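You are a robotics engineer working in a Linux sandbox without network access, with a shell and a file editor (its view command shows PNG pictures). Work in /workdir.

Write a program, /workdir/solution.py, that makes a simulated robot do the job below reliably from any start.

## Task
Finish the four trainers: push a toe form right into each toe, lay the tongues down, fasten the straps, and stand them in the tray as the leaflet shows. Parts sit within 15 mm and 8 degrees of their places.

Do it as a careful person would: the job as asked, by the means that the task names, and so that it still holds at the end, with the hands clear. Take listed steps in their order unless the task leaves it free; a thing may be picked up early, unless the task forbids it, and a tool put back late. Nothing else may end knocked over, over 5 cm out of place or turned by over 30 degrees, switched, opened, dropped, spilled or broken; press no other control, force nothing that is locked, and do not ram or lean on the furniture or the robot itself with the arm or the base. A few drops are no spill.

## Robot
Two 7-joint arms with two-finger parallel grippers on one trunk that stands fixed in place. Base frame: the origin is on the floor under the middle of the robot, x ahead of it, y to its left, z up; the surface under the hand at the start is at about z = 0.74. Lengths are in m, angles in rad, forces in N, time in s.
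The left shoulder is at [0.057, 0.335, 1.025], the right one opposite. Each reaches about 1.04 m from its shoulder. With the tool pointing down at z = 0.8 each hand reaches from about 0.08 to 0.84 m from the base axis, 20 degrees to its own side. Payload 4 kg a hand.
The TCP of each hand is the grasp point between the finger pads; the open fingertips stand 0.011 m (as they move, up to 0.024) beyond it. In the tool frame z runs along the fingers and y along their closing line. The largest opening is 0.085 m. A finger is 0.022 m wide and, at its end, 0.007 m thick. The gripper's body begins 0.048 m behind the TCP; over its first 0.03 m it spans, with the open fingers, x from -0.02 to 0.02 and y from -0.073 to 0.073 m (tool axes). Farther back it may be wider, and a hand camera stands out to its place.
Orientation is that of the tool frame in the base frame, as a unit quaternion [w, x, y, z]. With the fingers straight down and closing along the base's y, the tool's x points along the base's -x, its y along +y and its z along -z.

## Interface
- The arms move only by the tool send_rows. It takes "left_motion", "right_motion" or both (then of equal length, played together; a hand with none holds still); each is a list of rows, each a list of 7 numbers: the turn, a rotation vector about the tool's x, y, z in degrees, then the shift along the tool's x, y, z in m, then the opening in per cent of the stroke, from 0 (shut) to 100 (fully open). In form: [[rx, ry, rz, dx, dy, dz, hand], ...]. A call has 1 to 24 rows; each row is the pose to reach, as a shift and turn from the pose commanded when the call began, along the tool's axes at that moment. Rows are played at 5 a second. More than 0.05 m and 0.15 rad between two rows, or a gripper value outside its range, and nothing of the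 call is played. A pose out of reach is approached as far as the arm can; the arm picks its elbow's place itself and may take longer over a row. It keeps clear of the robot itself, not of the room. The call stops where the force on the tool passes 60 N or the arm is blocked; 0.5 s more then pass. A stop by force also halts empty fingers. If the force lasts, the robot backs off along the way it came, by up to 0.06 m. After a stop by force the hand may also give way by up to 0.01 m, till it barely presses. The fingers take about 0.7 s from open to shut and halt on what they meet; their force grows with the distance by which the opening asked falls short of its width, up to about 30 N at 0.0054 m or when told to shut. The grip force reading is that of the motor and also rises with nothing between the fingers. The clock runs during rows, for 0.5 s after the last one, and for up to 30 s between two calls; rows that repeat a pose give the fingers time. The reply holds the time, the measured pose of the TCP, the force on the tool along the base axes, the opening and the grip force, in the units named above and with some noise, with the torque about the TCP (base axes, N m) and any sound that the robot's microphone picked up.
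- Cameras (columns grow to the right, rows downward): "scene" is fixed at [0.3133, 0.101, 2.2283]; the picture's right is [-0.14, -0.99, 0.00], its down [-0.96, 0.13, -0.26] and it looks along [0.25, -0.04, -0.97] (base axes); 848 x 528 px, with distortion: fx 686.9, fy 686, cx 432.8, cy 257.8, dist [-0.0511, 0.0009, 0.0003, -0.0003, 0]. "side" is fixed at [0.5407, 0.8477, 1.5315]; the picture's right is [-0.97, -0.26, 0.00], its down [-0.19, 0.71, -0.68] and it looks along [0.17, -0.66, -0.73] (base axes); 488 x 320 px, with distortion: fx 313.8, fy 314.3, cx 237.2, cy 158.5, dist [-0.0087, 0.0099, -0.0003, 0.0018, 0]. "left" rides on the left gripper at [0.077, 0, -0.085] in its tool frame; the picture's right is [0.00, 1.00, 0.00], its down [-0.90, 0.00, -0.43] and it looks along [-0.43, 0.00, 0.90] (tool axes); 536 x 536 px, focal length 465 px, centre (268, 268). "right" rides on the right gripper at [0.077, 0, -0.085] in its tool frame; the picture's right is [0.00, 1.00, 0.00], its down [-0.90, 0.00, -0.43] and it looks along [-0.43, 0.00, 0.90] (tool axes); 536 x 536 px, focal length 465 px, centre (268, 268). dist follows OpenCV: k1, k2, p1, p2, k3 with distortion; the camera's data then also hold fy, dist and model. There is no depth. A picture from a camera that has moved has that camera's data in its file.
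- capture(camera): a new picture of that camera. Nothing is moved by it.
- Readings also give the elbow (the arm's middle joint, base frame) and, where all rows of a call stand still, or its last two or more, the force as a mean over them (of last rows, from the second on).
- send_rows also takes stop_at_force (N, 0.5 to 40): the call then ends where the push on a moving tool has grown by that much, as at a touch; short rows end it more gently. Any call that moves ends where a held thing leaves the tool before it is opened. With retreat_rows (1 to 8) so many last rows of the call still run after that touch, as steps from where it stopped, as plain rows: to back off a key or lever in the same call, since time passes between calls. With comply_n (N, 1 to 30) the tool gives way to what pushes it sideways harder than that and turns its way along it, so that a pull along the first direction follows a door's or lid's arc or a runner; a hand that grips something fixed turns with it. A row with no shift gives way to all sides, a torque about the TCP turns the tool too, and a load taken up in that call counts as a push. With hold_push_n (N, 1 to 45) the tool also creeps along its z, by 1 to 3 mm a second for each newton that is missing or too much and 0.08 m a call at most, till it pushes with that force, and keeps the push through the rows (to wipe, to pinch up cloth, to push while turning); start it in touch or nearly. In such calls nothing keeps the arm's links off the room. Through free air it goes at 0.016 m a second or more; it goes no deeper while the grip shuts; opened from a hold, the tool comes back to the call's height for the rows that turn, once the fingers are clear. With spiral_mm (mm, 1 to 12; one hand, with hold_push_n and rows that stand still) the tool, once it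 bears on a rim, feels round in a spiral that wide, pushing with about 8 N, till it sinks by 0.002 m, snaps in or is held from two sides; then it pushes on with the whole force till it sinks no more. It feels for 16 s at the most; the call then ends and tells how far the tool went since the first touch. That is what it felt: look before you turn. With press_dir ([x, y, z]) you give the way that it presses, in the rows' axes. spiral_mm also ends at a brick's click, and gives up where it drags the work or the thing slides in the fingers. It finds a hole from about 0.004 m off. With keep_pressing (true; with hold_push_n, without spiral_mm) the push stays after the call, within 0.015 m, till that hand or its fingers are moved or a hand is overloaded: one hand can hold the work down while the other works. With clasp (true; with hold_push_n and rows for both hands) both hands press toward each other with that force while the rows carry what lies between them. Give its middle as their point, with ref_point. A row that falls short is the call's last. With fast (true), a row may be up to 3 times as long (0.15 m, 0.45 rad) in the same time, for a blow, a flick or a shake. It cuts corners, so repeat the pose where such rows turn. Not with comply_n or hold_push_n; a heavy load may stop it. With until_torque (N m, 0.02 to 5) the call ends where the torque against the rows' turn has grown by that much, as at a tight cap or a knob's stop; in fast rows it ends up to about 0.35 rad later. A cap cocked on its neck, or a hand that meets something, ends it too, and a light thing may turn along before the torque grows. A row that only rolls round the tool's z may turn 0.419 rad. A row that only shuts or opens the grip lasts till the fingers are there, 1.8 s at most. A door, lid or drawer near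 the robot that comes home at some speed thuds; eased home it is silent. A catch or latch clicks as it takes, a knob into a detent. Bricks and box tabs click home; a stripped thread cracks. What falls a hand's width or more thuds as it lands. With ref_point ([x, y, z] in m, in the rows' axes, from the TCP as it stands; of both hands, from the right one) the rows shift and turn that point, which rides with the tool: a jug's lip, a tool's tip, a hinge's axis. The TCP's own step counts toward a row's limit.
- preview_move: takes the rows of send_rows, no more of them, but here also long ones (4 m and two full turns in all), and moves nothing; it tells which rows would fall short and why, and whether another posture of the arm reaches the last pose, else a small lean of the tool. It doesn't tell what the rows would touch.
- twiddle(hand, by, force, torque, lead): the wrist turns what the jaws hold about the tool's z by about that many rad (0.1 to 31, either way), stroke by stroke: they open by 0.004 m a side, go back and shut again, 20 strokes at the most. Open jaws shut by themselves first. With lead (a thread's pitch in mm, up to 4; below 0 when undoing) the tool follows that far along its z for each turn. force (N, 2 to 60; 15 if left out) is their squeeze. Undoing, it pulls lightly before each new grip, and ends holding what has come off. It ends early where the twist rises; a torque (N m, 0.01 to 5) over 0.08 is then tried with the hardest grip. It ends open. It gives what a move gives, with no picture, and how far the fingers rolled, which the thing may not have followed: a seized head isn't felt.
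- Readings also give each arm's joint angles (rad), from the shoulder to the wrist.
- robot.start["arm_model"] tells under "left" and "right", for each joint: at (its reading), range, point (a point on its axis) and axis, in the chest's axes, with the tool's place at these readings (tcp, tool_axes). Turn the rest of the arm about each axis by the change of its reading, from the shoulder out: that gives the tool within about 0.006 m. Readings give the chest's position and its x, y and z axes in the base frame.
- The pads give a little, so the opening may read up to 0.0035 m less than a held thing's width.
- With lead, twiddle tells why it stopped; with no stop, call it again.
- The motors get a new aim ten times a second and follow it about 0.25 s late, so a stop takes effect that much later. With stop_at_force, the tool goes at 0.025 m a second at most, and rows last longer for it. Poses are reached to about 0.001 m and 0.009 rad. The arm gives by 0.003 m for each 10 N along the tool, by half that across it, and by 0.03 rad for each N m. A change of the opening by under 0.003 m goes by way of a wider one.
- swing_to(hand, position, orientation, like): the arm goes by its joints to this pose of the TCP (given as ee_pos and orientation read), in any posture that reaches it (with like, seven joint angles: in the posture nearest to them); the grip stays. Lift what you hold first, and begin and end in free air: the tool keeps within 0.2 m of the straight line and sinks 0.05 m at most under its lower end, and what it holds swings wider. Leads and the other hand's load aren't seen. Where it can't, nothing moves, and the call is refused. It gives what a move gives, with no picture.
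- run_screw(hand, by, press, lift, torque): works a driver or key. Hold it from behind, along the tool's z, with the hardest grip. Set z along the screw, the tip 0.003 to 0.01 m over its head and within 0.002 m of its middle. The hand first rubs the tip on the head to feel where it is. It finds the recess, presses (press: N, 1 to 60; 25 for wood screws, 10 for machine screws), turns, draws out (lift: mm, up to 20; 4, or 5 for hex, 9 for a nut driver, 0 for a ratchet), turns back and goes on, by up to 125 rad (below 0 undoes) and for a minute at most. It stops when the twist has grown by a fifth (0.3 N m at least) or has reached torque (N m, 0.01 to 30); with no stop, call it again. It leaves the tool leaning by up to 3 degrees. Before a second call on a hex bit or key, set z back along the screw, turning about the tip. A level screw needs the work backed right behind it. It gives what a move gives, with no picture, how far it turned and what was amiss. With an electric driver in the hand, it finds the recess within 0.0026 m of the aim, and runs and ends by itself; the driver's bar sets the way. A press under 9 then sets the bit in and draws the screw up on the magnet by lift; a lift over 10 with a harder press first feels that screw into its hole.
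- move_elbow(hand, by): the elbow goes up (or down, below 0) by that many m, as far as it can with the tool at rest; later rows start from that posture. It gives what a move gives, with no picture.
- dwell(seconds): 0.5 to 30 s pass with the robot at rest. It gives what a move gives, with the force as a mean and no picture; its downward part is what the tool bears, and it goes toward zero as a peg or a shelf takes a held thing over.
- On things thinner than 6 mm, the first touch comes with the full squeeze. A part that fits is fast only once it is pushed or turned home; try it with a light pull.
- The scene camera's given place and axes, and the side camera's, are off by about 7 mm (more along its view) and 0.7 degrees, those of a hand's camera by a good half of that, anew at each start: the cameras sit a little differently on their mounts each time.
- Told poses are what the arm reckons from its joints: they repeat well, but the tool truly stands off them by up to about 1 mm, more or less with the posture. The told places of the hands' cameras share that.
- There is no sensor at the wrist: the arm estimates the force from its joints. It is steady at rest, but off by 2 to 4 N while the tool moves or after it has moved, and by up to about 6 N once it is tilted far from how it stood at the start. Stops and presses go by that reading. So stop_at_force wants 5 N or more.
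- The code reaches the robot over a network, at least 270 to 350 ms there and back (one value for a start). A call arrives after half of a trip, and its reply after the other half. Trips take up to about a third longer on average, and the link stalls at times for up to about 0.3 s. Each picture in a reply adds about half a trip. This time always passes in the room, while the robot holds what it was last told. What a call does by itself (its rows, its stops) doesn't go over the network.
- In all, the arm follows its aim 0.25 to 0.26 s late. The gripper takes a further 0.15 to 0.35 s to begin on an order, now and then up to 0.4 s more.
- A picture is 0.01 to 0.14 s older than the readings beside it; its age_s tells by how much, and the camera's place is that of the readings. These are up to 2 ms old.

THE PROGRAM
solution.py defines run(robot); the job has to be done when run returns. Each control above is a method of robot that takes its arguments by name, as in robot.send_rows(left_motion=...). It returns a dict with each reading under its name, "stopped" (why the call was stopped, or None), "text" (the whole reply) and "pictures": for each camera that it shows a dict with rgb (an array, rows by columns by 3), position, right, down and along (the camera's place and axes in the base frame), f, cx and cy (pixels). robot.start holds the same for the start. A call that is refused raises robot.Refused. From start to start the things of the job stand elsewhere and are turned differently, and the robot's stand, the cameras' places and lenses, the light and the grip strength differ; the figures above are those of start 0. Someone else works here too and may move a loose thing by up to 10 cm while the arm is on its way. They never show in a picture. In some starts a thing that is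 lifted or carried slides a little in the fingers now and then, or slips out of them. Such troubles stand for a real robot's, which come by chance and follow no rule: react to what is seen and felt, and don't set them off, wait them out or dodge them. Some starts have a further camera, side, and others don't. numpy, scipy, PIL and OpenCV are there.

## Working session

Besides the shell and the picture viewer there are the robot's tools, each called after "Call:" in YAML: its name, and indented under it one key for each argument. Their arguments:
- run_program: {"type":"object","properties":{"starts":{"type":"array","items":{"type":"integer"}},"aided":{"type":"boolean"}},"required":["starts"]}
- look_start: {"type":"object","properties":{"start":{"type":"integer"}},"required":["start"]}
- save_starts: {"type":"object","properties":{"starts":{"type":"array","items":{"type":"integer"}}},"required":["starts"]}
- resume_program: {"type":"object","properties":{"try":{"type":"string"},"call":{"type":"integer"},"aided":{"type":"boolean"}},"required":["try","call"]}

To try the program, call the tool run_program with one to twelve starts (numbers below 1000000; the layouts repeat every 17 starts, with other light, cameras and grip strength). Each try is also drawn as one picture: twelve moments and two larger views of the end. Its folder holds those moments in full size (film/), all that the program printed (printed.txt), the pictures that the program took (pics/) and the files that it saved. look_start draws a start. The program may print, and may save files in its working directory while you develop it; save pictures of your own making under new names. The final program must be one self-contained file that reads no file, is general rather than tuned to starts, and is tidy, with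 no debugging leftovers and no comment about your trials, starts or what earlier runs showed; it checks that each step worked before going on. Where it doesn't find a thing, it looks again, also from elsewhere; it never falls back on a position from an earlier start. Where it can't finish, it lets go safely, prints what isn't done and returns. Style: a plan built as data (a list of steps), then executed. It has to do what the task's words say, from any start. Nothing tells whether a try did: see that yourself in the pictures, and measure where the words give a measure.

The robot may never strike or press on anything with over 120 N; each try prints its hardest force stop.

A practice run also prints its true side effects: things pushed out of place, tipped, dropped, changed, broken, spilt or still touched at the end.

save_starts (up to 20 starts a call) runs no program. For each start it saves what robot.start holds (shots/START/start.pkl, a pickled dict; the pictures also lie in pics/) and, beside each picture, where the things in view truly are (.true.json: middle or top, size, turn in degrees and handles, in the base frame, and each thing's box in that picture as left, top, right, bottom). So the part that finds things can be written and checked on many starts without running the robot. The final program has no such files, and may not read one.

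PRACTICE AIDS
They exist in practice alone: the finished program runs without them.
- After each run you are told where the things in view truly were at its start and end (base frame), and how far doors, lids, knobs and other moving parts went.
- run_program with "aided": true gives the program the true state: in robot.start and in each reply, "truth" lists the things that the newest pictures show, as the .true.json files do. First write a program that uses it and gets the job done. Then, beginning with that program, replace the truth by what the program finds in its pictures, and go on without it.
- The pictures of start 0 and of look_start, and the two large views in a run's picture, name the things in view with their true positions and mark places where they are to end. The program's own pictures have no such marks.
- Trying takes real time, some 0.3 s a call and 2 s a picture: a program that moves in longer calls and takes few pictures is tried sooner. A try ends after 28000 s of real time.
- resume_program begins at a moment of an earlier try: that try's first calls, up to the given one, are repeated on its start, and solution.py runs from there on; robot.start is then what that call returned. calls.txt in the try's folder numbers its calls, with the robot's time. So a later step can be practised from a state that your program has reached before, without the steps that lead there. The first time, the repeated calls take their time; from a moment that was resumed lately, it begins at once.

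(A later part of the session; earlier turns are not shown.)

```bash
cd /workdir && cat src/6_*.py src/7_*.py src/9_*.py
```

```text
# --------------------------------------------------------------------- families of motions

@dataclass
class Grip:
    cost: float
    tool: np.ndarray  # in the thing's frame
    opening: float
    width: float
    squeeze: float  # by how much less than that width the fingers are asked for


def fingertips(place, rotation, gap=0.0):
    """The tool pose that has its fingertips at a place given in millimetres."""
    return pose(mm(*place) - finger_reach(gap) * rotation[:, 2], rotation)


def waist_grip(cost, x, pitch, roll=0, spin=0):
    """A form's sides are parallel only round its middle; the pads' lowest corners go to x."""
    rotation = aim(0, pitch, roll, spin)
    corner = 11 * rotation[:, 0] * -np.sign(round(rotation[2, 0], 3))
    height = 1000 * WAIST_HEIGHT - abs(roll) / 4
    return Grip(cost, fingertips((x, 0, height) - corner, rotation, WAIST), 0.064, WAIST, 0.003)


# Only a form that is held from behind can be led nose first into a shoe.
LEAD_GRIPS = [waist_grip((50 - pitch) / 30, 5, pitch) for pitch in (50, 45, 40)]
CARRY_GRIPS = [waist_grip((roll / 6) ** 2 + (pitch / 45) ** 2 + abs(x - 4) / 10, x, pitch, roll, spin)
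               for x in (4, -2, 10) for pitch in range(-60, 61, 10) for spin in (0, 180)
               for roll in (0, 4, -4, 8, -8)]
SHOE_GRIPS = [Grip(((pitch - 5) / 20) ** 2, fingertips((-32, 0, 53), aim(0, pitch, 0, spin), 0.085),
                   0.085, 0.073, 0.073)
              for pitch in range(-35, 36, 5) for spin in (0, 180)]
COLLAR_GRIPS = [Grip(2 + (pitch / 25) ** 2,
                     fingertips((-52, 25 * side, 64), aim(10 * side, pitch, 0, spin), 0.008),
                     0.028, 0.008, 0.008)
                for side in (1, -1) for pitch in range(-30, 41, 10) for spin in (0, 180)]


def motion(cost, hand, legs, purpose=None):
    """A candidate motion; it costs more the farther the camera is turned round to the robot."""
    tool = legs[0].goals[-1]
    twist = wrapped(heading(tool) - hand.arm.bearing(tool[:3, 3]))
    return Motion(cost + (twist / 150) ** 2, hand, legs, purpose)


def over(hand, tool, height):
    return hand.arm.drawn_in(shifted(tool, z=height))


def looks(hand, spot, height, table, yaws=None):
    """Camera poses that show a spot from that height over the table, steeply if possible."""
    for slant, yaw in itertools.product((8, 16, 24, 32, 40), yaws or (0, hand.arm.bearing(spot))):
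        rotation = aim(yaw, 25.5 + slant)
        back = turn("z", yaw)[:, 0] * (TABLE_Z + height - spot[2]) * math.tan(math.radians(slant))
        x, y = spot[:2] - back[:2]
        camera = (x, np.clip(y, table.right + 0.1, table.left - 0.1), TABLE_Z + height)
        tool = pose(camera - rotation @ CAMERA_MOUNT[:3, 3], rotation)
        yield Motion(slant / 10 + abs(yaw) / 60, hand, [Leg([tool], FULL_GAP)])


def label_looks(hand, tray, distance):
    spot = carry(tray.pose, (-TRAY_HALF[0], 0, 0.01))
    for slant, yaw in itertools.product((35, 28), (0, 20, -20, 35, -35)):
        rotation = aim(heading(tray.pose) + yaw, slant + 14)
        camera = spot - aim(heading(tray.pose) + yaw, slant)[:, 2] * (distance + 0.1)
        tool = pose(camera - rotation @ CAMERA_MOUNT[:3, 3], rotation)
        yield Motion((35 - slant) / 10 + abs(yaw) / 40, hand, [Leg([tool], FULL_GAP)])


def picks(hand, form, grips):
    for grip in grips:
        tool = form.pose @ grip.tool
        if hand.arm.reaches(tool):
            yield motion(grip.cost, hand, [Leg([over(hand, tool, 0.05)], grip.opening, form),
                                           Leg([tool], grip.opening, form),
                                           Leg([over(hand, tool, 0.025)], grip.width)], grip)


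def set_downs(hand, grip, spot):
    tool, load = spot @ grip.tool, Form(inverse(grip.tool))
    if hand.arm.reaches(tool):
        yield motion(0, hand, [Leg([over(hand, tool, 0.025)], grip.width, load=load),
                               Leg([over(hand, tool, 0.012), tool], grip.width),
                               Leg([tool, over(hand, tool, 0.05)], grip.opening)], spot)


def slides(start):
    """How a form can be pushed about: (spot and direction of the push, the poses it passes)."""
    rim = [(-57, 0, 0), (51, 0, 180)] + [
        (x, side * y, -side * way) for side in (1, -1) for x, y, way in
        ((-44, 18, 78), (-28, 22, 85), (0, 26, 90), (24, 24, 98), (34, 21, 108))]
    for (x, y, way), count in itertools.product(rim, (3, 5, 7, 9)):
        push = turn("z", way)[:, 0]
        swing = (x * push[1] - y * push[0]) / FORM_SPREAD ** 2
        advance = 10 / (1 + (FORM_SPREAD * swing) ** 2)
        stride = level(*mm(*push[:2]) * advance, math.degrees(swing * advance))
        yield level(*mm(x, y), way), list(itertools.accumulate([start] + [stride] * count, np.matmul))


def run_up(tool, way, points):
    """How far the shut fingers can go that way before they meet one of the points."""
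    boxes = hand_boxes(0)[:4]
    boxes[:, 2] = -boxes[:, 3]
    local = np.repeat(carry(inverse(tool), points), 2, axis=1)
    crossings = (local[:, None] - boxes) / np.repeat(way @ tool[:3, :3] + 1e-9, 2)
    enter, leave = np.sort(crossings.reshape(-1, 3, 2)).T
    return enter.max(0)[enter.max(0) < leave.min(0)].min(initial=math.inf)


def nudges(hand, spot, trail):
    """Shut fingers push or draw a form by a spot, so that it passes through the trail of poses."""
    bearing = hand.arm.bearing(trail[0][:3, 3])
    tips = (4, 18) if spot[0, 3] < -0.02 else (4,)
    for pitch, yaw, tip in itertools.product((14, 20, 26, 32, 38, 45, 54), (0, 25, -25), tips):
        rotation = aim(bearing + yaw, pitch)
        place = mm(0, 0, tip + 11 * math.sin(math.radians(pitch)))

        def at(frame, standoff=0.0):
            tool, way = fingertips(1000 * carry(frame @ spot, place), rotation), (frame @ spot)[:3, 0]
            return shifted(tool, *way * (min(run_up(tool, way, Form(frame).cloud()), 0) - standoff))

        if hand.arm.reaches(begin := at(trail[0], 0.008)) and hand.arm.reaches(at(trail[-1])):
            end = at(trail[-1], 0.008)
            yield motion((pitch / 50) ** 2 + abs(yaw) / 80 + tip / 20 + 40 * max(spot[0, 3], 0), hand,
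                         [Leg([over(hand, begin, 0.05)], 0), Leg([begin], 0),
                          Leg([at(frame) for frame in trail[1::2]], 0),
                          Leg([end, over(hand, end, 0.05)], 0)], trail[-1])


def fork_leg(shoe, gap, *points):
    return Leg([shoe.pose @ fingertips((x, 0, z), aim(pitch=pitch), FORK) for x, z, pitch in points],
               gap, shoe)


def fork_legs(shoe):
    """Round the tail of a form that is lodged between the collars, down with it, and away."""
    return [fork_leg(shoe, WAIST + 0.013, (-47.5, 116, 4)),
            fork_leg(shoe, FORK, (-41, 102, 4), (-39, 89, 8), (-36, 85, 12)),
            fork_leg(shoe, FORK + 0.010, (-50, 125, 8))]


def form_easings(hand, shoe):
    yield motion(0, hand, fork_legs(shoe))


def form_tippings(hand, shoe):
    """Pinch the tail of a form that stands bolt upright in a shoe and tip it back."""
    yield motion(0, hand, [fork_leg(shoe, 0.046, (2, 160, 0), (2, 122, 0)),
                           fork_leg(shoe, 0.022, (-20, 119, 0), (-45, 108, 0)),
                           fork_leg(shoe, 0.050, (-52, 135, 0))])


def insertions(hand, shoe, grip=LEAD_GRIPS[0]):
    """Lodge a form nose first between the collars, then ease it through."""
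    def rim_at(*points):
        return [shoe.pose @ pose(mm(x, 0, z), turn("y", dip)) @ pose(mm(7, 0, -2.5)) @ grip.tool
                for x, z, dip in points]

    yield motion(0, hand, [Leg(rim_at((-50, 170, 58)), WAIST, shoe, Form(inverse(grip.tool))),
                           Leg(rim_at((-48, 128, 58)), WAIST, shoe),
                           Leg(rim_at((-30, 95, 58), (-30.5, 92.5, 52), (-34, 92.5, 46)), WAIST, shoe),
                           *fork_legs(shoe)], grip)


def strokes(hand, shoe, after, cost, lead, stroke, leave, gaps=(0, 0)):
    """Fingers come in, feel their way on a shoe and go on briskly; points are (x, y, z, rotation)."""
    def leg(points, gap, work):
        return Leg([shoe.pose @ fingertips(point[:3], point[3], gaps[0]) for point in points],
                   gap, work)

    return motion(cost, hand, [leg(lead, gaps[0], shoe), leg(stroke, gaps[0], after),
                               leg(leave, gaps[1], after)])


def heel_strokes(hand, shoe):
    """One finger of the open hand slips down between heel and form and edges the form on."""
    for spin, pitch in itertools.product((90, -90), (0, 6)):
        def pad_at(*points):
            return [(x - 500 * FULL_GAP, 0, z - 500 * FULL_GAP * math.radians(pitch),
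                     aim(0, pitch, 0, spin)) for x, z in points]

        yield strokes(hand, shoe, shoe, pitch / 3, pad_at((-83, 122)),
                      pad_at((-83, 77), (-94, 74), (-94, 63), (-84, 60), (-70, 52), (-44, 52)),
                      pad_at((-50, 55), (-50, 125)), (FULL_GAP, FULL_GAP))


def form_pushes(hand, shoe, seat=Seat(50)):
    """Shut fingers meet a form's tail high up, steer it to the middle and push it on."""
    meeting, aside = -22 - min(seat.shortfall, 52), np.clip(1.3 * seat.skew, -7, 7)
    behind = np.clip(meeting - 6, -79, -45)
    if seat.standing:
        behind, feel, push = -48, [(-48, 0, 52)], (-45, 0, 50)
    elif seat.shortfall > 38:
        feel, push = [(behind, 0, 84), (behind + 12, aside / 2, 79)], (-38, aside / 2, 58)
    else:
        feel, push = [(behind, 0, 52), (meeting, aside, 50)], (-8, 0, 50)
    leave = [push] * 3 + [(push[0] - 14, 0, push[2] + 2), (push[0] - 20, 0, 125)]
    for pitch in (0, 6, -6, 12):
        yield strokes(hand, shoe, shoe, abs(pitch) / 6,
                      *([(*point, aim(pitch=pitch)) for point in points]
                        for points in ([(behind, 0, 135)], feel, leave)))


def form_presses(hand, shoe, seat=Seat(20)):
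    """The fingers open between heel and form, and so press it home with a firmer push."""
    middle = np.clip(-22 - seat.shortfall, -66, -41)
    for spin, pitch in itertools.product((90, -90), (0, 6)):
        lean, behind = aim(0, pitch, 0, spin), min(middle, -55)
        yield strokes(hand, shoe, shoe, pitch / 3, [(behind, 0, 122, lean)],
                      [(behind, 0, 55, lean), (middle, 0, 55, lean)], [(middle, 0, 125, lean)],
                      (0, 0.052))


def tongue_strokes(hand, shoe):
    for pitch, roll in itertools.product((10, 0, 20, 30), (0, 12, -12)):
        lean = aim(0, pitch, roll)
        path = [(62, 128), (35, 128), (15, 124), (0, 118), (-10, 112), (-14, 106), (-14, 100)]
        yield strokes(hand, shoe, replace(shoe, tongue_down=True),
                      abs(pitch - 10) / 10 + abs(roll) / 8, [(62, 0, 165, lean)],
                      [(x, 0, z, lean) for x, z in path], [(-8, 0, 150, lean)])


def strap_strokes(hand, shoe):
    for pitch, roll in itertools.product((5, -5, 15, 25), (0, 12, 24, 34, -12)):
        def at(y, z, share):
            return 5, shoe.side * y, z, aim(0, pitch, shoe.side * roll * share)

        outside = 100 - max(roll, 0) / 4
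        path = [(outside, 157, 1), (75, 148, 0.8), (55, 135, 0.5), (40, 122, 0.2), (28, 112, 0),
                (20, 105, 0), (18, 100, 0), (18, 87, 0)]
        yield strokes(hand, shoe, replace(shoe, strapped=True),
                      abs(pitch - 5) / 10 + abs(roll) / 20, [at(outside, 195, 1)],
                      [at(*point) for point in path], [at(18, 140, 0)])


def shoe_moves(hand, shoe, goal, grips, heights):
    """Grip a shoe, take it at one of the heights to a goal, turning either way, and let go."""
    shortest = wrapped(heading(goal) - heading(shoe.pose))
    swings = [shortest] + ([shortest - math.copysign(360, shortest)] if abs(shortest) > 100 else [])
    for grip, height, swing in itertools.product(grips, heights, swings):
        begin, end = shoe.pose @ grip.tool, goal @ grip.tool
        if not (hand.arm.reaches(begin) and hand.arm.reaches(end)):
            continue
        shares = np.linspace(0, 1, 2 + int(abs(swing) / 20))
        way = [hand.arm.drawn_in(level(*(shoe.pose + share * (goal - shoe.pose))[:2, 3],
                                       heading(shoe.pose) + share * swing, TABLE_Z + height)
                                 @ grip.tool) for share in shares]
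        clear = min(height, 0.035)
        load = replace(shoe, pose=inverse(grip.tool))
        yield motion(grip.cost + 10 * height + abs(swing) / 360, hand,
                     [Leg([over(hand, begin, 0.06)], grip.opening, shoe),
                      Leg([begin], grip.opening, shoe),
                      Leg([shifted(begin, z=clear), way[0]], grip.width),
                      Leg(way[1:], grip.width, load=load),
                      Leg([shifted(end, z=clear), end], grip.width),
                      Leg([end, over(hand, end, 0.06)], grip.opening, replace(shoe, pose=goal))],
                     (grip, goal))


# ------------------------------------------------------------------- what is on the table

# The leaflet's order of the bays, from the left as seen from the heel side.
BAY_ORDER = [("blue", -1), ("blue", 1), ("green", -1), ("green", 1)]
LEAST_LIKENESS = {Shoe: 0.57, Form: 0.70, Tray: 0.72}


class Bench:
    """Where the things are believed to be. Forms that are in a shoe or a hand are not listed."""

    def __init__(self):
        self.table = self.tray = self.leaflet = None
        self.shoes, self.forms = [], []
        self.missing = set()  # things that were not where they were last seen

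    def things(self, *but):
        return [thing for thing in (*self.shoes, *self.forms, self.tray, self.leaflet)
                if thing and thing not in but and thing not in self.missing]

    def loose(self, *but):
        return self.things(self.tray, self.leaflet, *but)

    def planner(self, *but):
        return Planner(self.table, self.things(*but))

    def discover(self, pictures):
        """Add what these pictures show and is not known yet. True once everything is found."""
        self.table = find_table(pictures)
        for picture in pictures:
            known = {(shoe.colour, shoe.side) for shoe in self.shoes}
            for shoe in find_shoes(picture, [Shoe(None, *kind) for kind in BAY_ORDER], self.shoes):
                if (shoe.colour, shoe.side) not in known:
                    known.add((shoe.colour, shoe.side))
                    self.shoes.append(shoe)
        self.tray = self.tray or find_tray(pictures, self.shoes)
        for picture in pictures:
            self.forms += [form for form in find_forms(picture, self.tray, self.loose())
                           if self.table.bears(form.pose[None, :2, 3])]
        if self.tray:
            self.leaflet = find_leaflet(pictures, self.table, self.things(self.leaflet))
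        return len(self.shoes) == len(BAY_ORDER) <= len(self.forms) and bool(self.tray)

    def track(self, picture, subject):
        """Return the things that a picture shows; its subject and what has moved get new poses."""
        seen = []
        for thing in (*self.loose(), self.tray):
            mask, is_tray = picture.besides(self.loose(thing)), thing is self.tray
            if picture.in_view(thing, mask | is_tray) < (0.88 if is_tray else 0.6):
                continue
            fitted = fit(thing, [(picture, mask)], 0.032 if is_tray else 0.004)[1]
            if likeness(fitted, picture, mask) < LEAST_LIKENESS[type(thing)]:
                self.missing.add(thing)
                continue
            distance, angle = apart(fitted.pose, thing.pose)
            if thing is subject or distance > 0.007 or angle > 5:
                thing.pose = fitted.pose
            self.missing.discard(thing)
            seen.append(thing)
        return seen + self.rediscover(picture)

    def rediscover(self, picture):
        seen = []
        for thing in filter(self.missing.__contains__, (*self.shoes, *self.forms, self.tray)):
            others = self.loose()
            if isinstance(thing, Shoe):
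                found = find_shoes(picture, [thing], others)
            elif isinstance(thing, Form):
                found = find_forms(picture, self.tray, others)
            else:
                found = list(filter(None, [find_tray([picture], others)]))
                found += [Tray(tray.pose @ level(0, 0, 180)) for tray in found]
            if found:
                thing.pose = min(found, key=lambda new: np.dot(apart(new.pose, thing.pose),
                                                               (1, 0.001))).pose
                self.missing.discard(thing)
                seen.append(thing)
        return seen


# ---------------------------------------------------------------------------------- the plan

@dataclass
class Step:
    words: str
    shoe: Shoe
    act: object
    is_done: object


def make_plan(worker):
    """The task's steps in its order, each for all the shoes, and a last look at every shoe."""
    shoes = sorted(worker.bench.shoes, key=lambda shoe: -shoe.pose[1, 3])

    def stretch(shoe):
        hand = min(worker.hands, key=lambda hand: math.dist(hand.arm.shoulder, shoe.pose[:3, 3]))
        return math.dist(hand.arm.shoulder, worker.bay_of(shoe)[:3, 3])

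    stages = [("toe form in the {}", shoes, worker.fill, lambda shoe: shoe.filled),
              ("tongue of the {} down", shoes, worker.lay_tongue, lambda shoe: shoe.tongue_down),
              ("strap of the {} fastened", shoes, worker.fasten_strap, lambda shoe: shoe.strapped),
              ("{} in its bay", sorted(shoes, key=stretch, reverse=True), worker.put_in_tray,
               worker.stands_in_bay)]
    work = [Step(words.format(shoe), shoe, act, is_done)
            for words, order, act, is_done in stages for shoe in order]
    last_checks = [step for shoe in shoes for step in work[len(shoes):] if step.shoe is shoe]
    return work + last_checks


def carry_out(worker, step, rounds=12):
    """Look, act and look again till the step is seen to be done."""
    for left in range(rounds, -1, -1):
        try:
            worker.inspect(step.shoe)
            if step.is_done(step.shoe):
                return True
            if left:
                step.act(step.shoe)
        except Setback as setback:
            print(f"{step.words}: {setback}")
            worker.recover()
    return False


def run(robot):
    worker = Worker(robot)
    try:
        worker.survey()
        given_up = set()
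        for step in make_plan(worker):
            if step.shoe not in given_up and not carry_out(worker, step):
                given_up.add(step.shoe)
                print(f"not done: {step.words}, and what comes after it for that trainer")
    except Setback as setback:
        print(f"not done: the whole job, since {setback}")
    for hand in worker.hands:
        with suppress(Setback):
            worker.retire(hand)
```

```bash
cd /workdir && cat src/8_*.py
```

```text
# ---------------------------------------------------------------------------------- the work

def require(chosen, what):
    if not chosen:
        raise Setback(f"found no way to {what}")
    return chosen


class Worker:
    def __init__(self, robot):
        self.hands = [Hand(robot, side) for side in HANDS]
        self.tries, self.seats = Counter(), {}
        self.bench = Bench()
        self.bench.table = Table(0.0, *(hand.arm.shoulder[1] * 1.4 for hand in self.hands[::-1]))

    # Getting about

    def rise(self, hand):
        goal = self.bench.planner().raised(hand, hand.asked_pose, Leg([], hand.gap))
        rise = goal[2, 3] - hand.pose[2, 3]
        if rise > 0.01:
            hand.must_move([over(hand, hand.asked_pose, rise), goal], 0.02)

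    def travel(self, hand, goal, posture):
        planner = self.bench.planner()
        self.rise(hand)
        if planner.swing_is_clear(hand, posture) and hand.swing(goal, posture):
            return
        resting = planner.posture_for(hand, hand.rest, [])[1]
        if not (planner.swing_is_clear(hand, resting) and hand.swing(hand.rest, resting)):
            hand.must_move([pose(hand.rest[:3, 3], hand.asked_pose[:3, :3])])
            hand.swing(hand.rest, resting)
        if not (planner.swing_is_clear(hand, posture) and hand.swing(goal, posture)):
            hand.must_move([goal])

    def retire(self, hand):
        if math.dist(hand.pose[:3, 3], hand.rest[:3, 3]) > 0.02:
            self.travel(hand, hand.rest, self.bench.planner().posture_for(hand, hand.rest, [])[1])

    def begin(self, chosen, what):
        """Take the hand to the start of a motion, with the other hand out of its way."""
        hand = require(chosen, what).hand
        for other in self.hands:
            if other is not hand:
                self.retire(other)
        self.rise(hand)
        hand.set_gap(chosen.legs[0].gap)
        self.travel(hand, chosen.entry, chosen.posture)
        return hand, [leg.goals for leg in chosen.legs]

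    def best(self, family, thing, *details, hands=None):
        return self.bench.planner(thing).best(
            option for hand in hands or self.hands for option in family(hand, thing, *details))

    # Looking

    def face(self, spot, height, hands=None, yaws=None):
        options = [replace(option, cost=option.cost + 2 * abs(spot[1] - hand.pose[1, 3]))
                   for hand in hands or self.hands
                   for option in looks(hand, np.asarray(spot), height, self.bench.table, yaws)]
        return self.begin(self.bench.planner().best(options), "look there")[0]

    def survey_views(self, thorough):
        """(hand, spot, yaws); views that are turned against each other tie down a camera's mount."""
        for hand in self.hands:
            y = hand.arm.shoulder[1]
            views = [(0.76, 0.1, None), (0.78, y + 0.1, None), (0.72, y, None),
                     (0.70, 1.3 * y + 0.06, [math.copysign(60, y)]),
                     (0.72, 0.5 * y + 0.04, [math.copysign(30, -y)])]
            if thorough:
                views = [(0.95, y - 0.1, None), (0.95, y + 0.25, None), (0.65, y + 0.3, None),
                         (0.62, y - 0.1, None)]
            yield from ((hand, (*spot, TABLE_Z), yaws) for *spot, yaws in views)

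    def survey(self):
        """Calibrate the hand cameras and find the table and everything on it."""
        shots = []
        for thorough in (False, True):
            for hand, spot, yaws in self.survey_views(thorough):
                with suppress(Setback):
                    shots.append((hand, self.face(spot, 0.55, [hand], yaws).capture()))
            for hand in self.hands:
                hand.mount = calibrate_mount([shot for by, shot in shots if by is hand])
            if self.bench.discover([Picture(shot, by.mount, FULL_GAP) for by, shot in shots]):
                break
        if not self.bench.tray:
            raise Setback("the tray was not found")
        self.read_label()

    def read_label(self):
        """Turn the tray's frame round if the wall that faces the robot bears no label."""
        tray = self.bench.tray
        for distance in (0.30, 0.25, 0.35):
            hand = self.begin(self.bench.planner().best(
                option for hand in self.hands for option in label_looks(hand, tray, distance)),
                "read the tray's label")[0]
            contrast = label_contrast(hand.picture(), tray)
            if contrast and not 1.12 < contrast < 1.35:
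                break
        if not contrast:
            raise Setback("the tray's wall could not be seen")
        if contrast < 1.22:
            tray.pose = tray.pose @ level(0, 0, 180)

    def show(self, thing, spot, height):
        """A picture of a spot, with the poses brought up to date; None if the thing is not in it."""
        picture = self.face(spot, height).picture()
        return picture if thing in self.bench.track(picture, thing) else None

    def search(self, thing):
        """Look for a thing round where it was, then over the whole table."""
        spots = {spot for thorough in (False, True)
                 for _, spot, yaws in self.survey_views(thorough) if not yaws}
        spots = sorted(spots, key=lambda spot: math.dist(spot, thing.pose[:3, 3]))
        if not any(self.show(thing, spot, 0.55) for spot in [thing.pose[:3, 3], *spots]):
            self.bench.missing.discard(thing)
            if thing in self.bench.forms:
                self.bench.forms.remove(thing)
            raise Setback(f"the {thing} is nowhere to be seen")

    def look_at(self, thing):
        """A picture from right over a thing, with all poses brought up to date."""
        x, z, height = {Form: (0, 20, 0.34), Shoe: (-30, 55, 0.39), Tray: (0, 15, 0.55)}[type(thing)]
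        for _ in range(3):
            for lost in list(self.bench.missing):
                if lost in self.bench.missing:
                    self.search(lost)
            before = thing.pose
            picture = self.show(thing, carry(before, mm(x, 0, z)), height)
            if not picture:
                self.bench.missing.add(thing)
            elif apart(before, thing.pose)[0] < 0.03:
                return picture
        raise Setback(f"lost sight of the {thing}")

    def inspect(self, shoe):
        """See how far the work on a shoe has come; a laid tongue hides the form."""
        picture = self.look_at(shoe)
        shoe.tongue_down, shoe.strapped = closures(picture, shoe)
        if shoe.seat and not shoe.tongue_down:
            shoe.seat = form_seat(picture, shoe)

    def glance(self, hand, thing):
        """Make sure from close by that a thing is still where the hand is heading for it."""
        picture = hand.picture()
        mask = picture.besides(self.bench.loose(thing) + hand.held())
        if picture.in_view(thing, mask) > 0.15:
            best = fit(thing, [(picture, mask)], 0.004, 0.001)[0]
            if picture.score(thing, mask) <= max(0.72 * best, 0):
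                raise Setback(f"the {thing} is not where it was")

    # Holding things

    def let_go(self, hand):
        """Open the fingers; returns the thing, now believed to stand right below."""
        (thing,), hand.load = hand.held(), None
        hand.set_gap(max(hand.gap + 0.01, hand.grip.opening))
        floor = TRAY_FLOOR if self.bench.tray.holds(thing.pose[:3, 3]) else 0
        resting = level(*thing.pose[:2, 3], heading(thing.pose), TABLE_Z + floor)
        if isinstance(thing, Form):
            self.bench.forms.append(thing)
        else:
            thing = next(shoe for shoe in self.bench.shoes if str(shoe) == str(thing))
        thing.pose = resting
        return thing

    def put_back(self, hand):
        """Take the held thing back the way it came and stand it where it was."""
        start, *way = hand.trail
        hand.move([tool for tool in way[::-1] if math.dist(tool[:3, 3], start[:3, 3]) > 0.02])
        hand.move([start], 0.005, touch=6)

    def recover(self):
        """After a setback: put down gently what the hands still hold and bring them up."""
        for hand in self.hands:
            if hand.load:
                hand.move([hand.asked_pose] * 3)
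                if hand.feels_something():
                    self.put_back(hand)
                self.bench.missing.add(self.let_go(hand))
            with suppress(Setback):
                self.rise(hand)

    # Toe forms

    def carry_form(self, form, chosen):
        """Pick a form up and take it to where it is wanted; returns the legs that are left."""
        hand, (hover, down, lift, way, arrive, *_) = self.begin(chosen, "pick up a toe form")
        hand.must_move(hover)
        self.glance(hand, form)
        if not hand.move(down, 0.005, touch=8) and hand.pose[2, 3] > down[-1][2, 3] + 0.004:
            raise Setback("the fingers came down on something")
        hand.take(form, chosen.purpose[0])
        self.bench.forms.remove(form)
        hand.feel_hold()
        hand.must_move(subdivided(hand.asked_pose, lift, 0.013) + way + arrive, 0.04)
        hand.feel_hold()
        return chosen.legs[5:]

    def move_form(self, form, chosen):
        hand, (lower, away, leave) = chosen.hand, self.carry_form(form, chosen)
        hand.must_move(lower.goals[:1])
        hand.move(lower.goals[1:], 0.005, touch=6)
        self.let_go(hand)
        hand.must_move(away.goals[1:], 0.012)
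        hand.must_move(leave.goals)

    def insert_form(self, form, shoe, chosen):
        hand, shoe.seat = chosen.hand, Seat()
        near, lodge, *fork, _ = self.carry_form(form, chosen)
        self.glance(hand, shoe)
        hand.must_move(near.goals, 0.015)
        if not hand.move(lodge.goals, 0.005, touch=8) and hand.pose[2, 3] > lodge.goals[0][2, 3] + 0.008:
            raise Setback(f"the form did not go into the {shoe}")
        hand.load = None
        self.work_fork(hand, fork)

    def plan_delivery(self, planner, form, ways_in):
        """The motion that takes a form from where it lies to one of the ways into a shoe."""
        return cheapest(planner.linked(pick, way_in) for way_in in ways_in
                        if (pick := planner.best(picks(way_in.hand, form, [way_in.purpose]))))

    def tray_spots(self, planner, ways_in):
        """Free places in the tray for a form, with the cost of going on from there, cheap first."""
        spots = []
        for bay, x, yaw in itertools.product(range(4), (-0.055, 0, 0.055), range(0, 360, 15)):
            form = Form(self.bench.tray.bay(bay) @ level(x, 0, yaw))
            if planner.room_for(form.cloud()) > 0.006:
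                onward = self.plan_delivery(planner, form, ways_in[:1])
                stretch = math.dist(ways_in[0].hand.arm.shoulder, form.pose[:3, 3])
                spots.append((onward.cost - 8 * form.pose[0, 3] if onward else 14 * stretch, form.pose))
        return sorted(spots, key=lambda spot: spot[0])

    def plan_staging(self, planner, form, ways_in):
        """The motion that sets a form down in the tray, turned for a grip from behind."""
        def with_spots(pick):
            for onward, spot in spots:
                down = planner.best(set_downs(pick.hand, pick.purpose, spot))
                if down and (both := cheapest([planner.linked(pick, down)])):
                    yield replace(both, cost=both.cost + pick.purpose.cost + onward)

        grips = list(itertools.islice(planner.ranked(
            option for hand in self.hands for option in picks(hand, form, CARRY_GRIPS)), 12))
        spots = self.tray_spots(planner, ways_in) if grips else []
        return cheapest(both for pick in grips for both in itertools.islice(with_spots(pick), 4))

    def plan_nudge(self, planner, form):
        """The first of the fewest and surest pushes that leave a form where it can be gripped."""
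        hand = min(self.hands, key=lambda hand: math.dist(hand.arm.shoulder, form.pose[:3, 3]))
        wrists = np.array([carry(grip.tool, (0, 0, -hand.arm.wrist)) for grip in CARRY_GRIPS])
        queue, reached, numbers = [], {}, itertools.count()

        def branch(start, spent, first):
            for spot, trail in slides(start):
                stretch = np.linalg.norm(carry(trail[-1], wrists) - hand.arm.shoulder, axis=1).min()
                outlook = 3 + 100 * max(0, stretch + 0.05 - hand.arm.reach)
                heapq.heappush(queue, (spent + outlook, next(numbers), first, (spent, spot, trail)))

        def hindrance(trail):
            """Only a short push may brush the form against its neighbours."""
            swept = np.vstack([carry(frame, Form.surface * 0.9) for frame in trail[1:]])
            if not self.bench.table.bears(swept):
                return math.inf
            room = planner.room_for(swept)
            return ramp(room, 0.008, 0.001) if room > 0.001 else 5 if len(trail) <= 4 else math.inf

        branch(form.pose, 0, None)
        while queue and len(reached) < 150:
            *_, first, slide = heapq.heappop(queue)
            if not slide:
                return first
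            spent, spot, trail = slide
            cell = (*np.round(trail[-1][:2, 3] / 0.015), round(heading(trail[-1]) / 12))
            if (cell in reached or math.isinf(spent := spent + hindrance(trail))
                    or not (push := planner.best(nudges(hand, spot, trail)))):
                continue
            spent, reached[cell] = spent + push.cost / 2, first or push
            grips = list(itertools.takewhile(bool, (
                planner.best(picks(hand, Form(frame), CARRY_GRIPS)) for frame in trail[:-3:-1])))
            if grips:
                outlook = sum(grip.cost for grip in grips) / 3 + 4 * (2 - len(grips))
                heapq.heappush(queue, (spent + outlook, next(numbers), reached[cell], None))
            branch(trail[-1], spent + 1, reached[cell])
        firsts = [first for *_, first, slide in sorted(queue) if not slide]
        return next(iter(firsts or reached.values()), None)

    def nudge_form(self, form, chosen):
        hand, (hover, down, push, away, leave) = self.begin(chosen, "get at a toe form")
        hand.must_move(hover)
        self.glance(hand, form)
        hand.must_move(down, 0.005, touch=8)
        if hand.move(push, 0.005, touch=8):
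            form.pose = chosen.purpose
            hand.must_move(away, 0.012)
            hand.must_move(leave)

    def handiest_form(self, ways_in):
        hand = ways_in[0].hand

        def effort(form):
            planner = self.bench.planner(form)
            if self.plan_delivery(planner, form, ways_in):
                return self.tries[form] - 6
            if self.bench.tray.holds(form.pose[:3, 3]):
                return self.tries[form] - 4
            pick = planner.best(picks(hand, form, CARRY_GRIPS))
            other_side = abs(form.pose[1, 3] - hand.arm.shoulder[1]) > 0.35
            return self.tries[form] / 3 + (pick.cost / 4 if pick else 2) + 5 * other_side

        if not self.bench.forms:
            self.bench.forms.append(Form(self.bench.tray.pose))
            self.bench.missing.update(self.bench.forms)
        return min(self.bench.forms, key=effort)

    def put_form_in(self, shoe):
        """Lead a form into the shoe; first push or turn it till it can be gripped from behind."""
        def plan_ways_in():
            ways = [self.best(insertions, shoe, grip) for grip in LEAD_GRIPS]
            return require(list(filter(None, ways)), f"reach into the {shoe}")

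        for _ in range(10):
            form = self.handiest_form(plan_ways_in())
            self.tries[form] += 1
            self.look_at(form)
            planner, ways_in = self.bench.planner(form), plan_ways_in()
            if delivery := self.plan_delivery(planner, form, ways_in):
                return self.insert_form(form, shoe, delivery)
            if staging := self.plan_staging(planner, form, ways_in):
                self.move_form(form, staging)
            else:
                self.nudge_form(form, self.plan_nudge(planner, form))
        raise Setback("got no toe form into the hand")

    def work_fork(self, hand, legs):
        for leg, touch in zip(legs, (12, 12, None)):
            hand.set_gap(leg.gap)
            hand.move(leg.goals, 0.005 if touch else 0.008, touch)
        self.rise(hand)

    def ease_form(self, shoe, family):
        chosen = self.best(family, shoe)
        hand = self.begin(chosen, f"reach into the {shoe}")[0]
        self.glance(hand, shoe)
        self.work_fork(hand, chosen.legs)

    # Work on a shoe

    def stroke(self, shoe, family, force, *details):
        chosen = self.best(family, shoe, *details)
        hand, (lead, stroke, away, _) = self.begin(chosen, f"work on the {shoe}")
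        hand.must_move(lead)
        self.glance(hand, shoe)
        hand.move(stroke, 0.005, touch=force)
        if math.dist(hand.pose[:3, 3], stroke[-1][:3, 3]) < 0.015:
            hand.set_gap(chosen.legs[2].gap)
            hand.set_gap(chosen.legs[1].gap)
            hand.must_move(away, 0.02)
        self.rise(hand)

    def fill(self, shoe):
        """Bring the form one stage on, by another means if the last one gained nothing."""
        self.make_room(shoe)
        seat, before = shoe.seat, self.seats.get(shoe)
        stalled = seat and before and seat.standing == before.standing and (
            seat.shortfall >= before.shortfall - 4)
        self.seats[shoe], self.tries[shoe] = seat, self.tries[shoe] + 1 if stalled else 0
        if not seat:
            return self.put_form_in(shoe)
        push = partial(self.stroke, shoe, form_pushes, 12, seat)
        press = partial(self.stroke, shoe, form_presses, 9, seat)
        edge = partial(self.stroke, shoe, heel_strokes, 9)
        if seat.standing:
            means = [partial(self.ease_form, shoe, family)
                     for family in (form_easings, form_tippings, form_easings)] + [push]
        elif seat.shortfall > 55 or seat.shortfall > 46 and abs(seat.skew) > 7:
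            means = [edge, edge, push]
        elif seat.shortfall > 46:
            means = [push, edge]
        else:
            means = [press, push] if 4.5 < seat.shortfall < 15 else [push, press]
        return means[self.tries[shoe] % len(means)]()

    def lay_tongue(self, shoe):
        self.make_room(shoe)
        self.stroke(shoe, tongue_strokes, 7)
        shoe.tongue_down = True

    def fasten_strap(self, shoe):
        self.make_room(shoe)
        self.stroke(shoe, strap_strokes, 9)
        shoe.strapped = True

    # Moving shoes

    def move_shoe(self, shoe, chosen):
        hand, (hover, down, lift, way, lower, away, leave) = self.begin(chosen, f"move the {shoe}")
        grip = chosen.purpose[0]
        hand.must_move(hover)
        self.glance(hand, shoe)
        hand.must_move(down, 0.005, touch=12)
        hand.take(shoe, grip)
        for goals, step in ((lift, 0.012), (way + lower[:1], 0.03)):
            hand.feel_hold()
            hand.must_move(goals, step)
        hand.feel_hold()
        hand.move([shifted(lower[-1], z=-0.002)], 0.005, touch=7)
        self.let_go(hand)
        hand.must_move(away[1:], 0.012)
        hand.must_move(leave)

    def work_cost(self, planner, shoe):
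        """The cost of the work that is left to do on a shoe where it stands."""
        families = [] if shoe.seat else [insertions]
        families += [] if shoe.filled else [heel_strokes, form_pushes, form_presses]
        families += [] if shoe.tongue_down else [tongue_strokes]
        families += [] if shoe.strapped else [
            lambda hand, at: strap_strokes(hand, replace(at, tongue_down=True))]
        families += [lambda hand, at: shoe_moves(hand, replace(at, tongue_down=True, strapped=True),
                                                 at.pose, SHOE_GRIPS, [0.04])]
        worst = 0
        for family in families:
            chosen = planner.best(option for hand in self.hands for option in family(hand, shoe))
            if not chosen:
                return math.inf
            worst = max(worst, chosen.cost)
        return worst

    def make_room(self, shoe):
        """Slide a shoe to a place nearby if the work cannot be done where it stands."""
        planner = self.bench.planner(shoe)
        if math.isfinite(self.work_cost(planner, shoe)):
            return
        yaw = heading(shoe.pose)
        changes = sorted((math.hypot(x, y, straighten * yaw) / 40, x, y, straighten)
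                         for x in range(-120, 61, 20) for y in range(-90, 91, 15)
                         for straighten in (0, 0.5, 1))
        moves = []
        for cost, x, y, straighten in changes:
            there = replace(shoe, pose=level(*(shoe.pose[:2, 3] + mm(x, y)), yaw * (1 - straighten),
                                             TABLE_Z))
            if planner.room_for(there.cloud()) < 0.006 or not self.bench.table.bears(there.cloud()):
                continue
            cost += self.work_cost(planner, there)
            if math.isfinite(cost):
                move = (self.best(shoe_moves, shoe, there.pose, SHOE_GRIPS, (0.008, 0.04))
                        or self.best(shoe_moves, shoe, there.pose, COLLAR_GRIPS, (0,)))
                moves += [(cost + move.cost, move)] if move else []
            if len(moves) == 15:
                break
        self.move_shoe(shoe, min(moves, key=lambda entry: entry[0], default=(0, None))[1])
        self.look_at(shoe)

    def bay_of(self, shoe):
        return self.bench.tray.bay(BAY_ORDER.index((shoe.colour, shoe.side)))

    def stands_in_bay(self, shoe):
        distance, angle = apart(shoe.pose, self.bay_of(shoe))
        return distance < 0.008 and angle < 4

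    def plan_carry(self, shoe):
        """The move into the shoe's bay, or into another bay from which that one can be reached."""
        planner, goal = self.bench.planner(shoe), self.bay_of(shoe)

        def move(start, end):
            return planner.best(option for hand in self.hands for option in shoe_moves(
                hand, replace(shoe, pose=start), end, SHOE_GRIPS, (0.04, 0.125)))

        direct = move(shoe.pose, goal)
        if direct:
            return direct
        stops = [self.bench.tray.bay(bay) @ level(0, 0, yaw) for bay in range(4) for yaw in (0, 180)]
        relays = [(first.cost + second.cost, first) for stop in stops
                  if planner.room_for(replace(shoe, pose=shifted(stop, z=0.03)).cloud()) > 0
                  and (first := move(shoe.pose, stop)) and (second := move(stop, goal))]
        return min(relays, key=lambda entry: entry[0], default=(0, None))[1]

    def put_in_tray(self, shoe):
        self.look_at(self.bench.tray)
        self.move_shoe(shoe, self.plan_carry(shoe))
```

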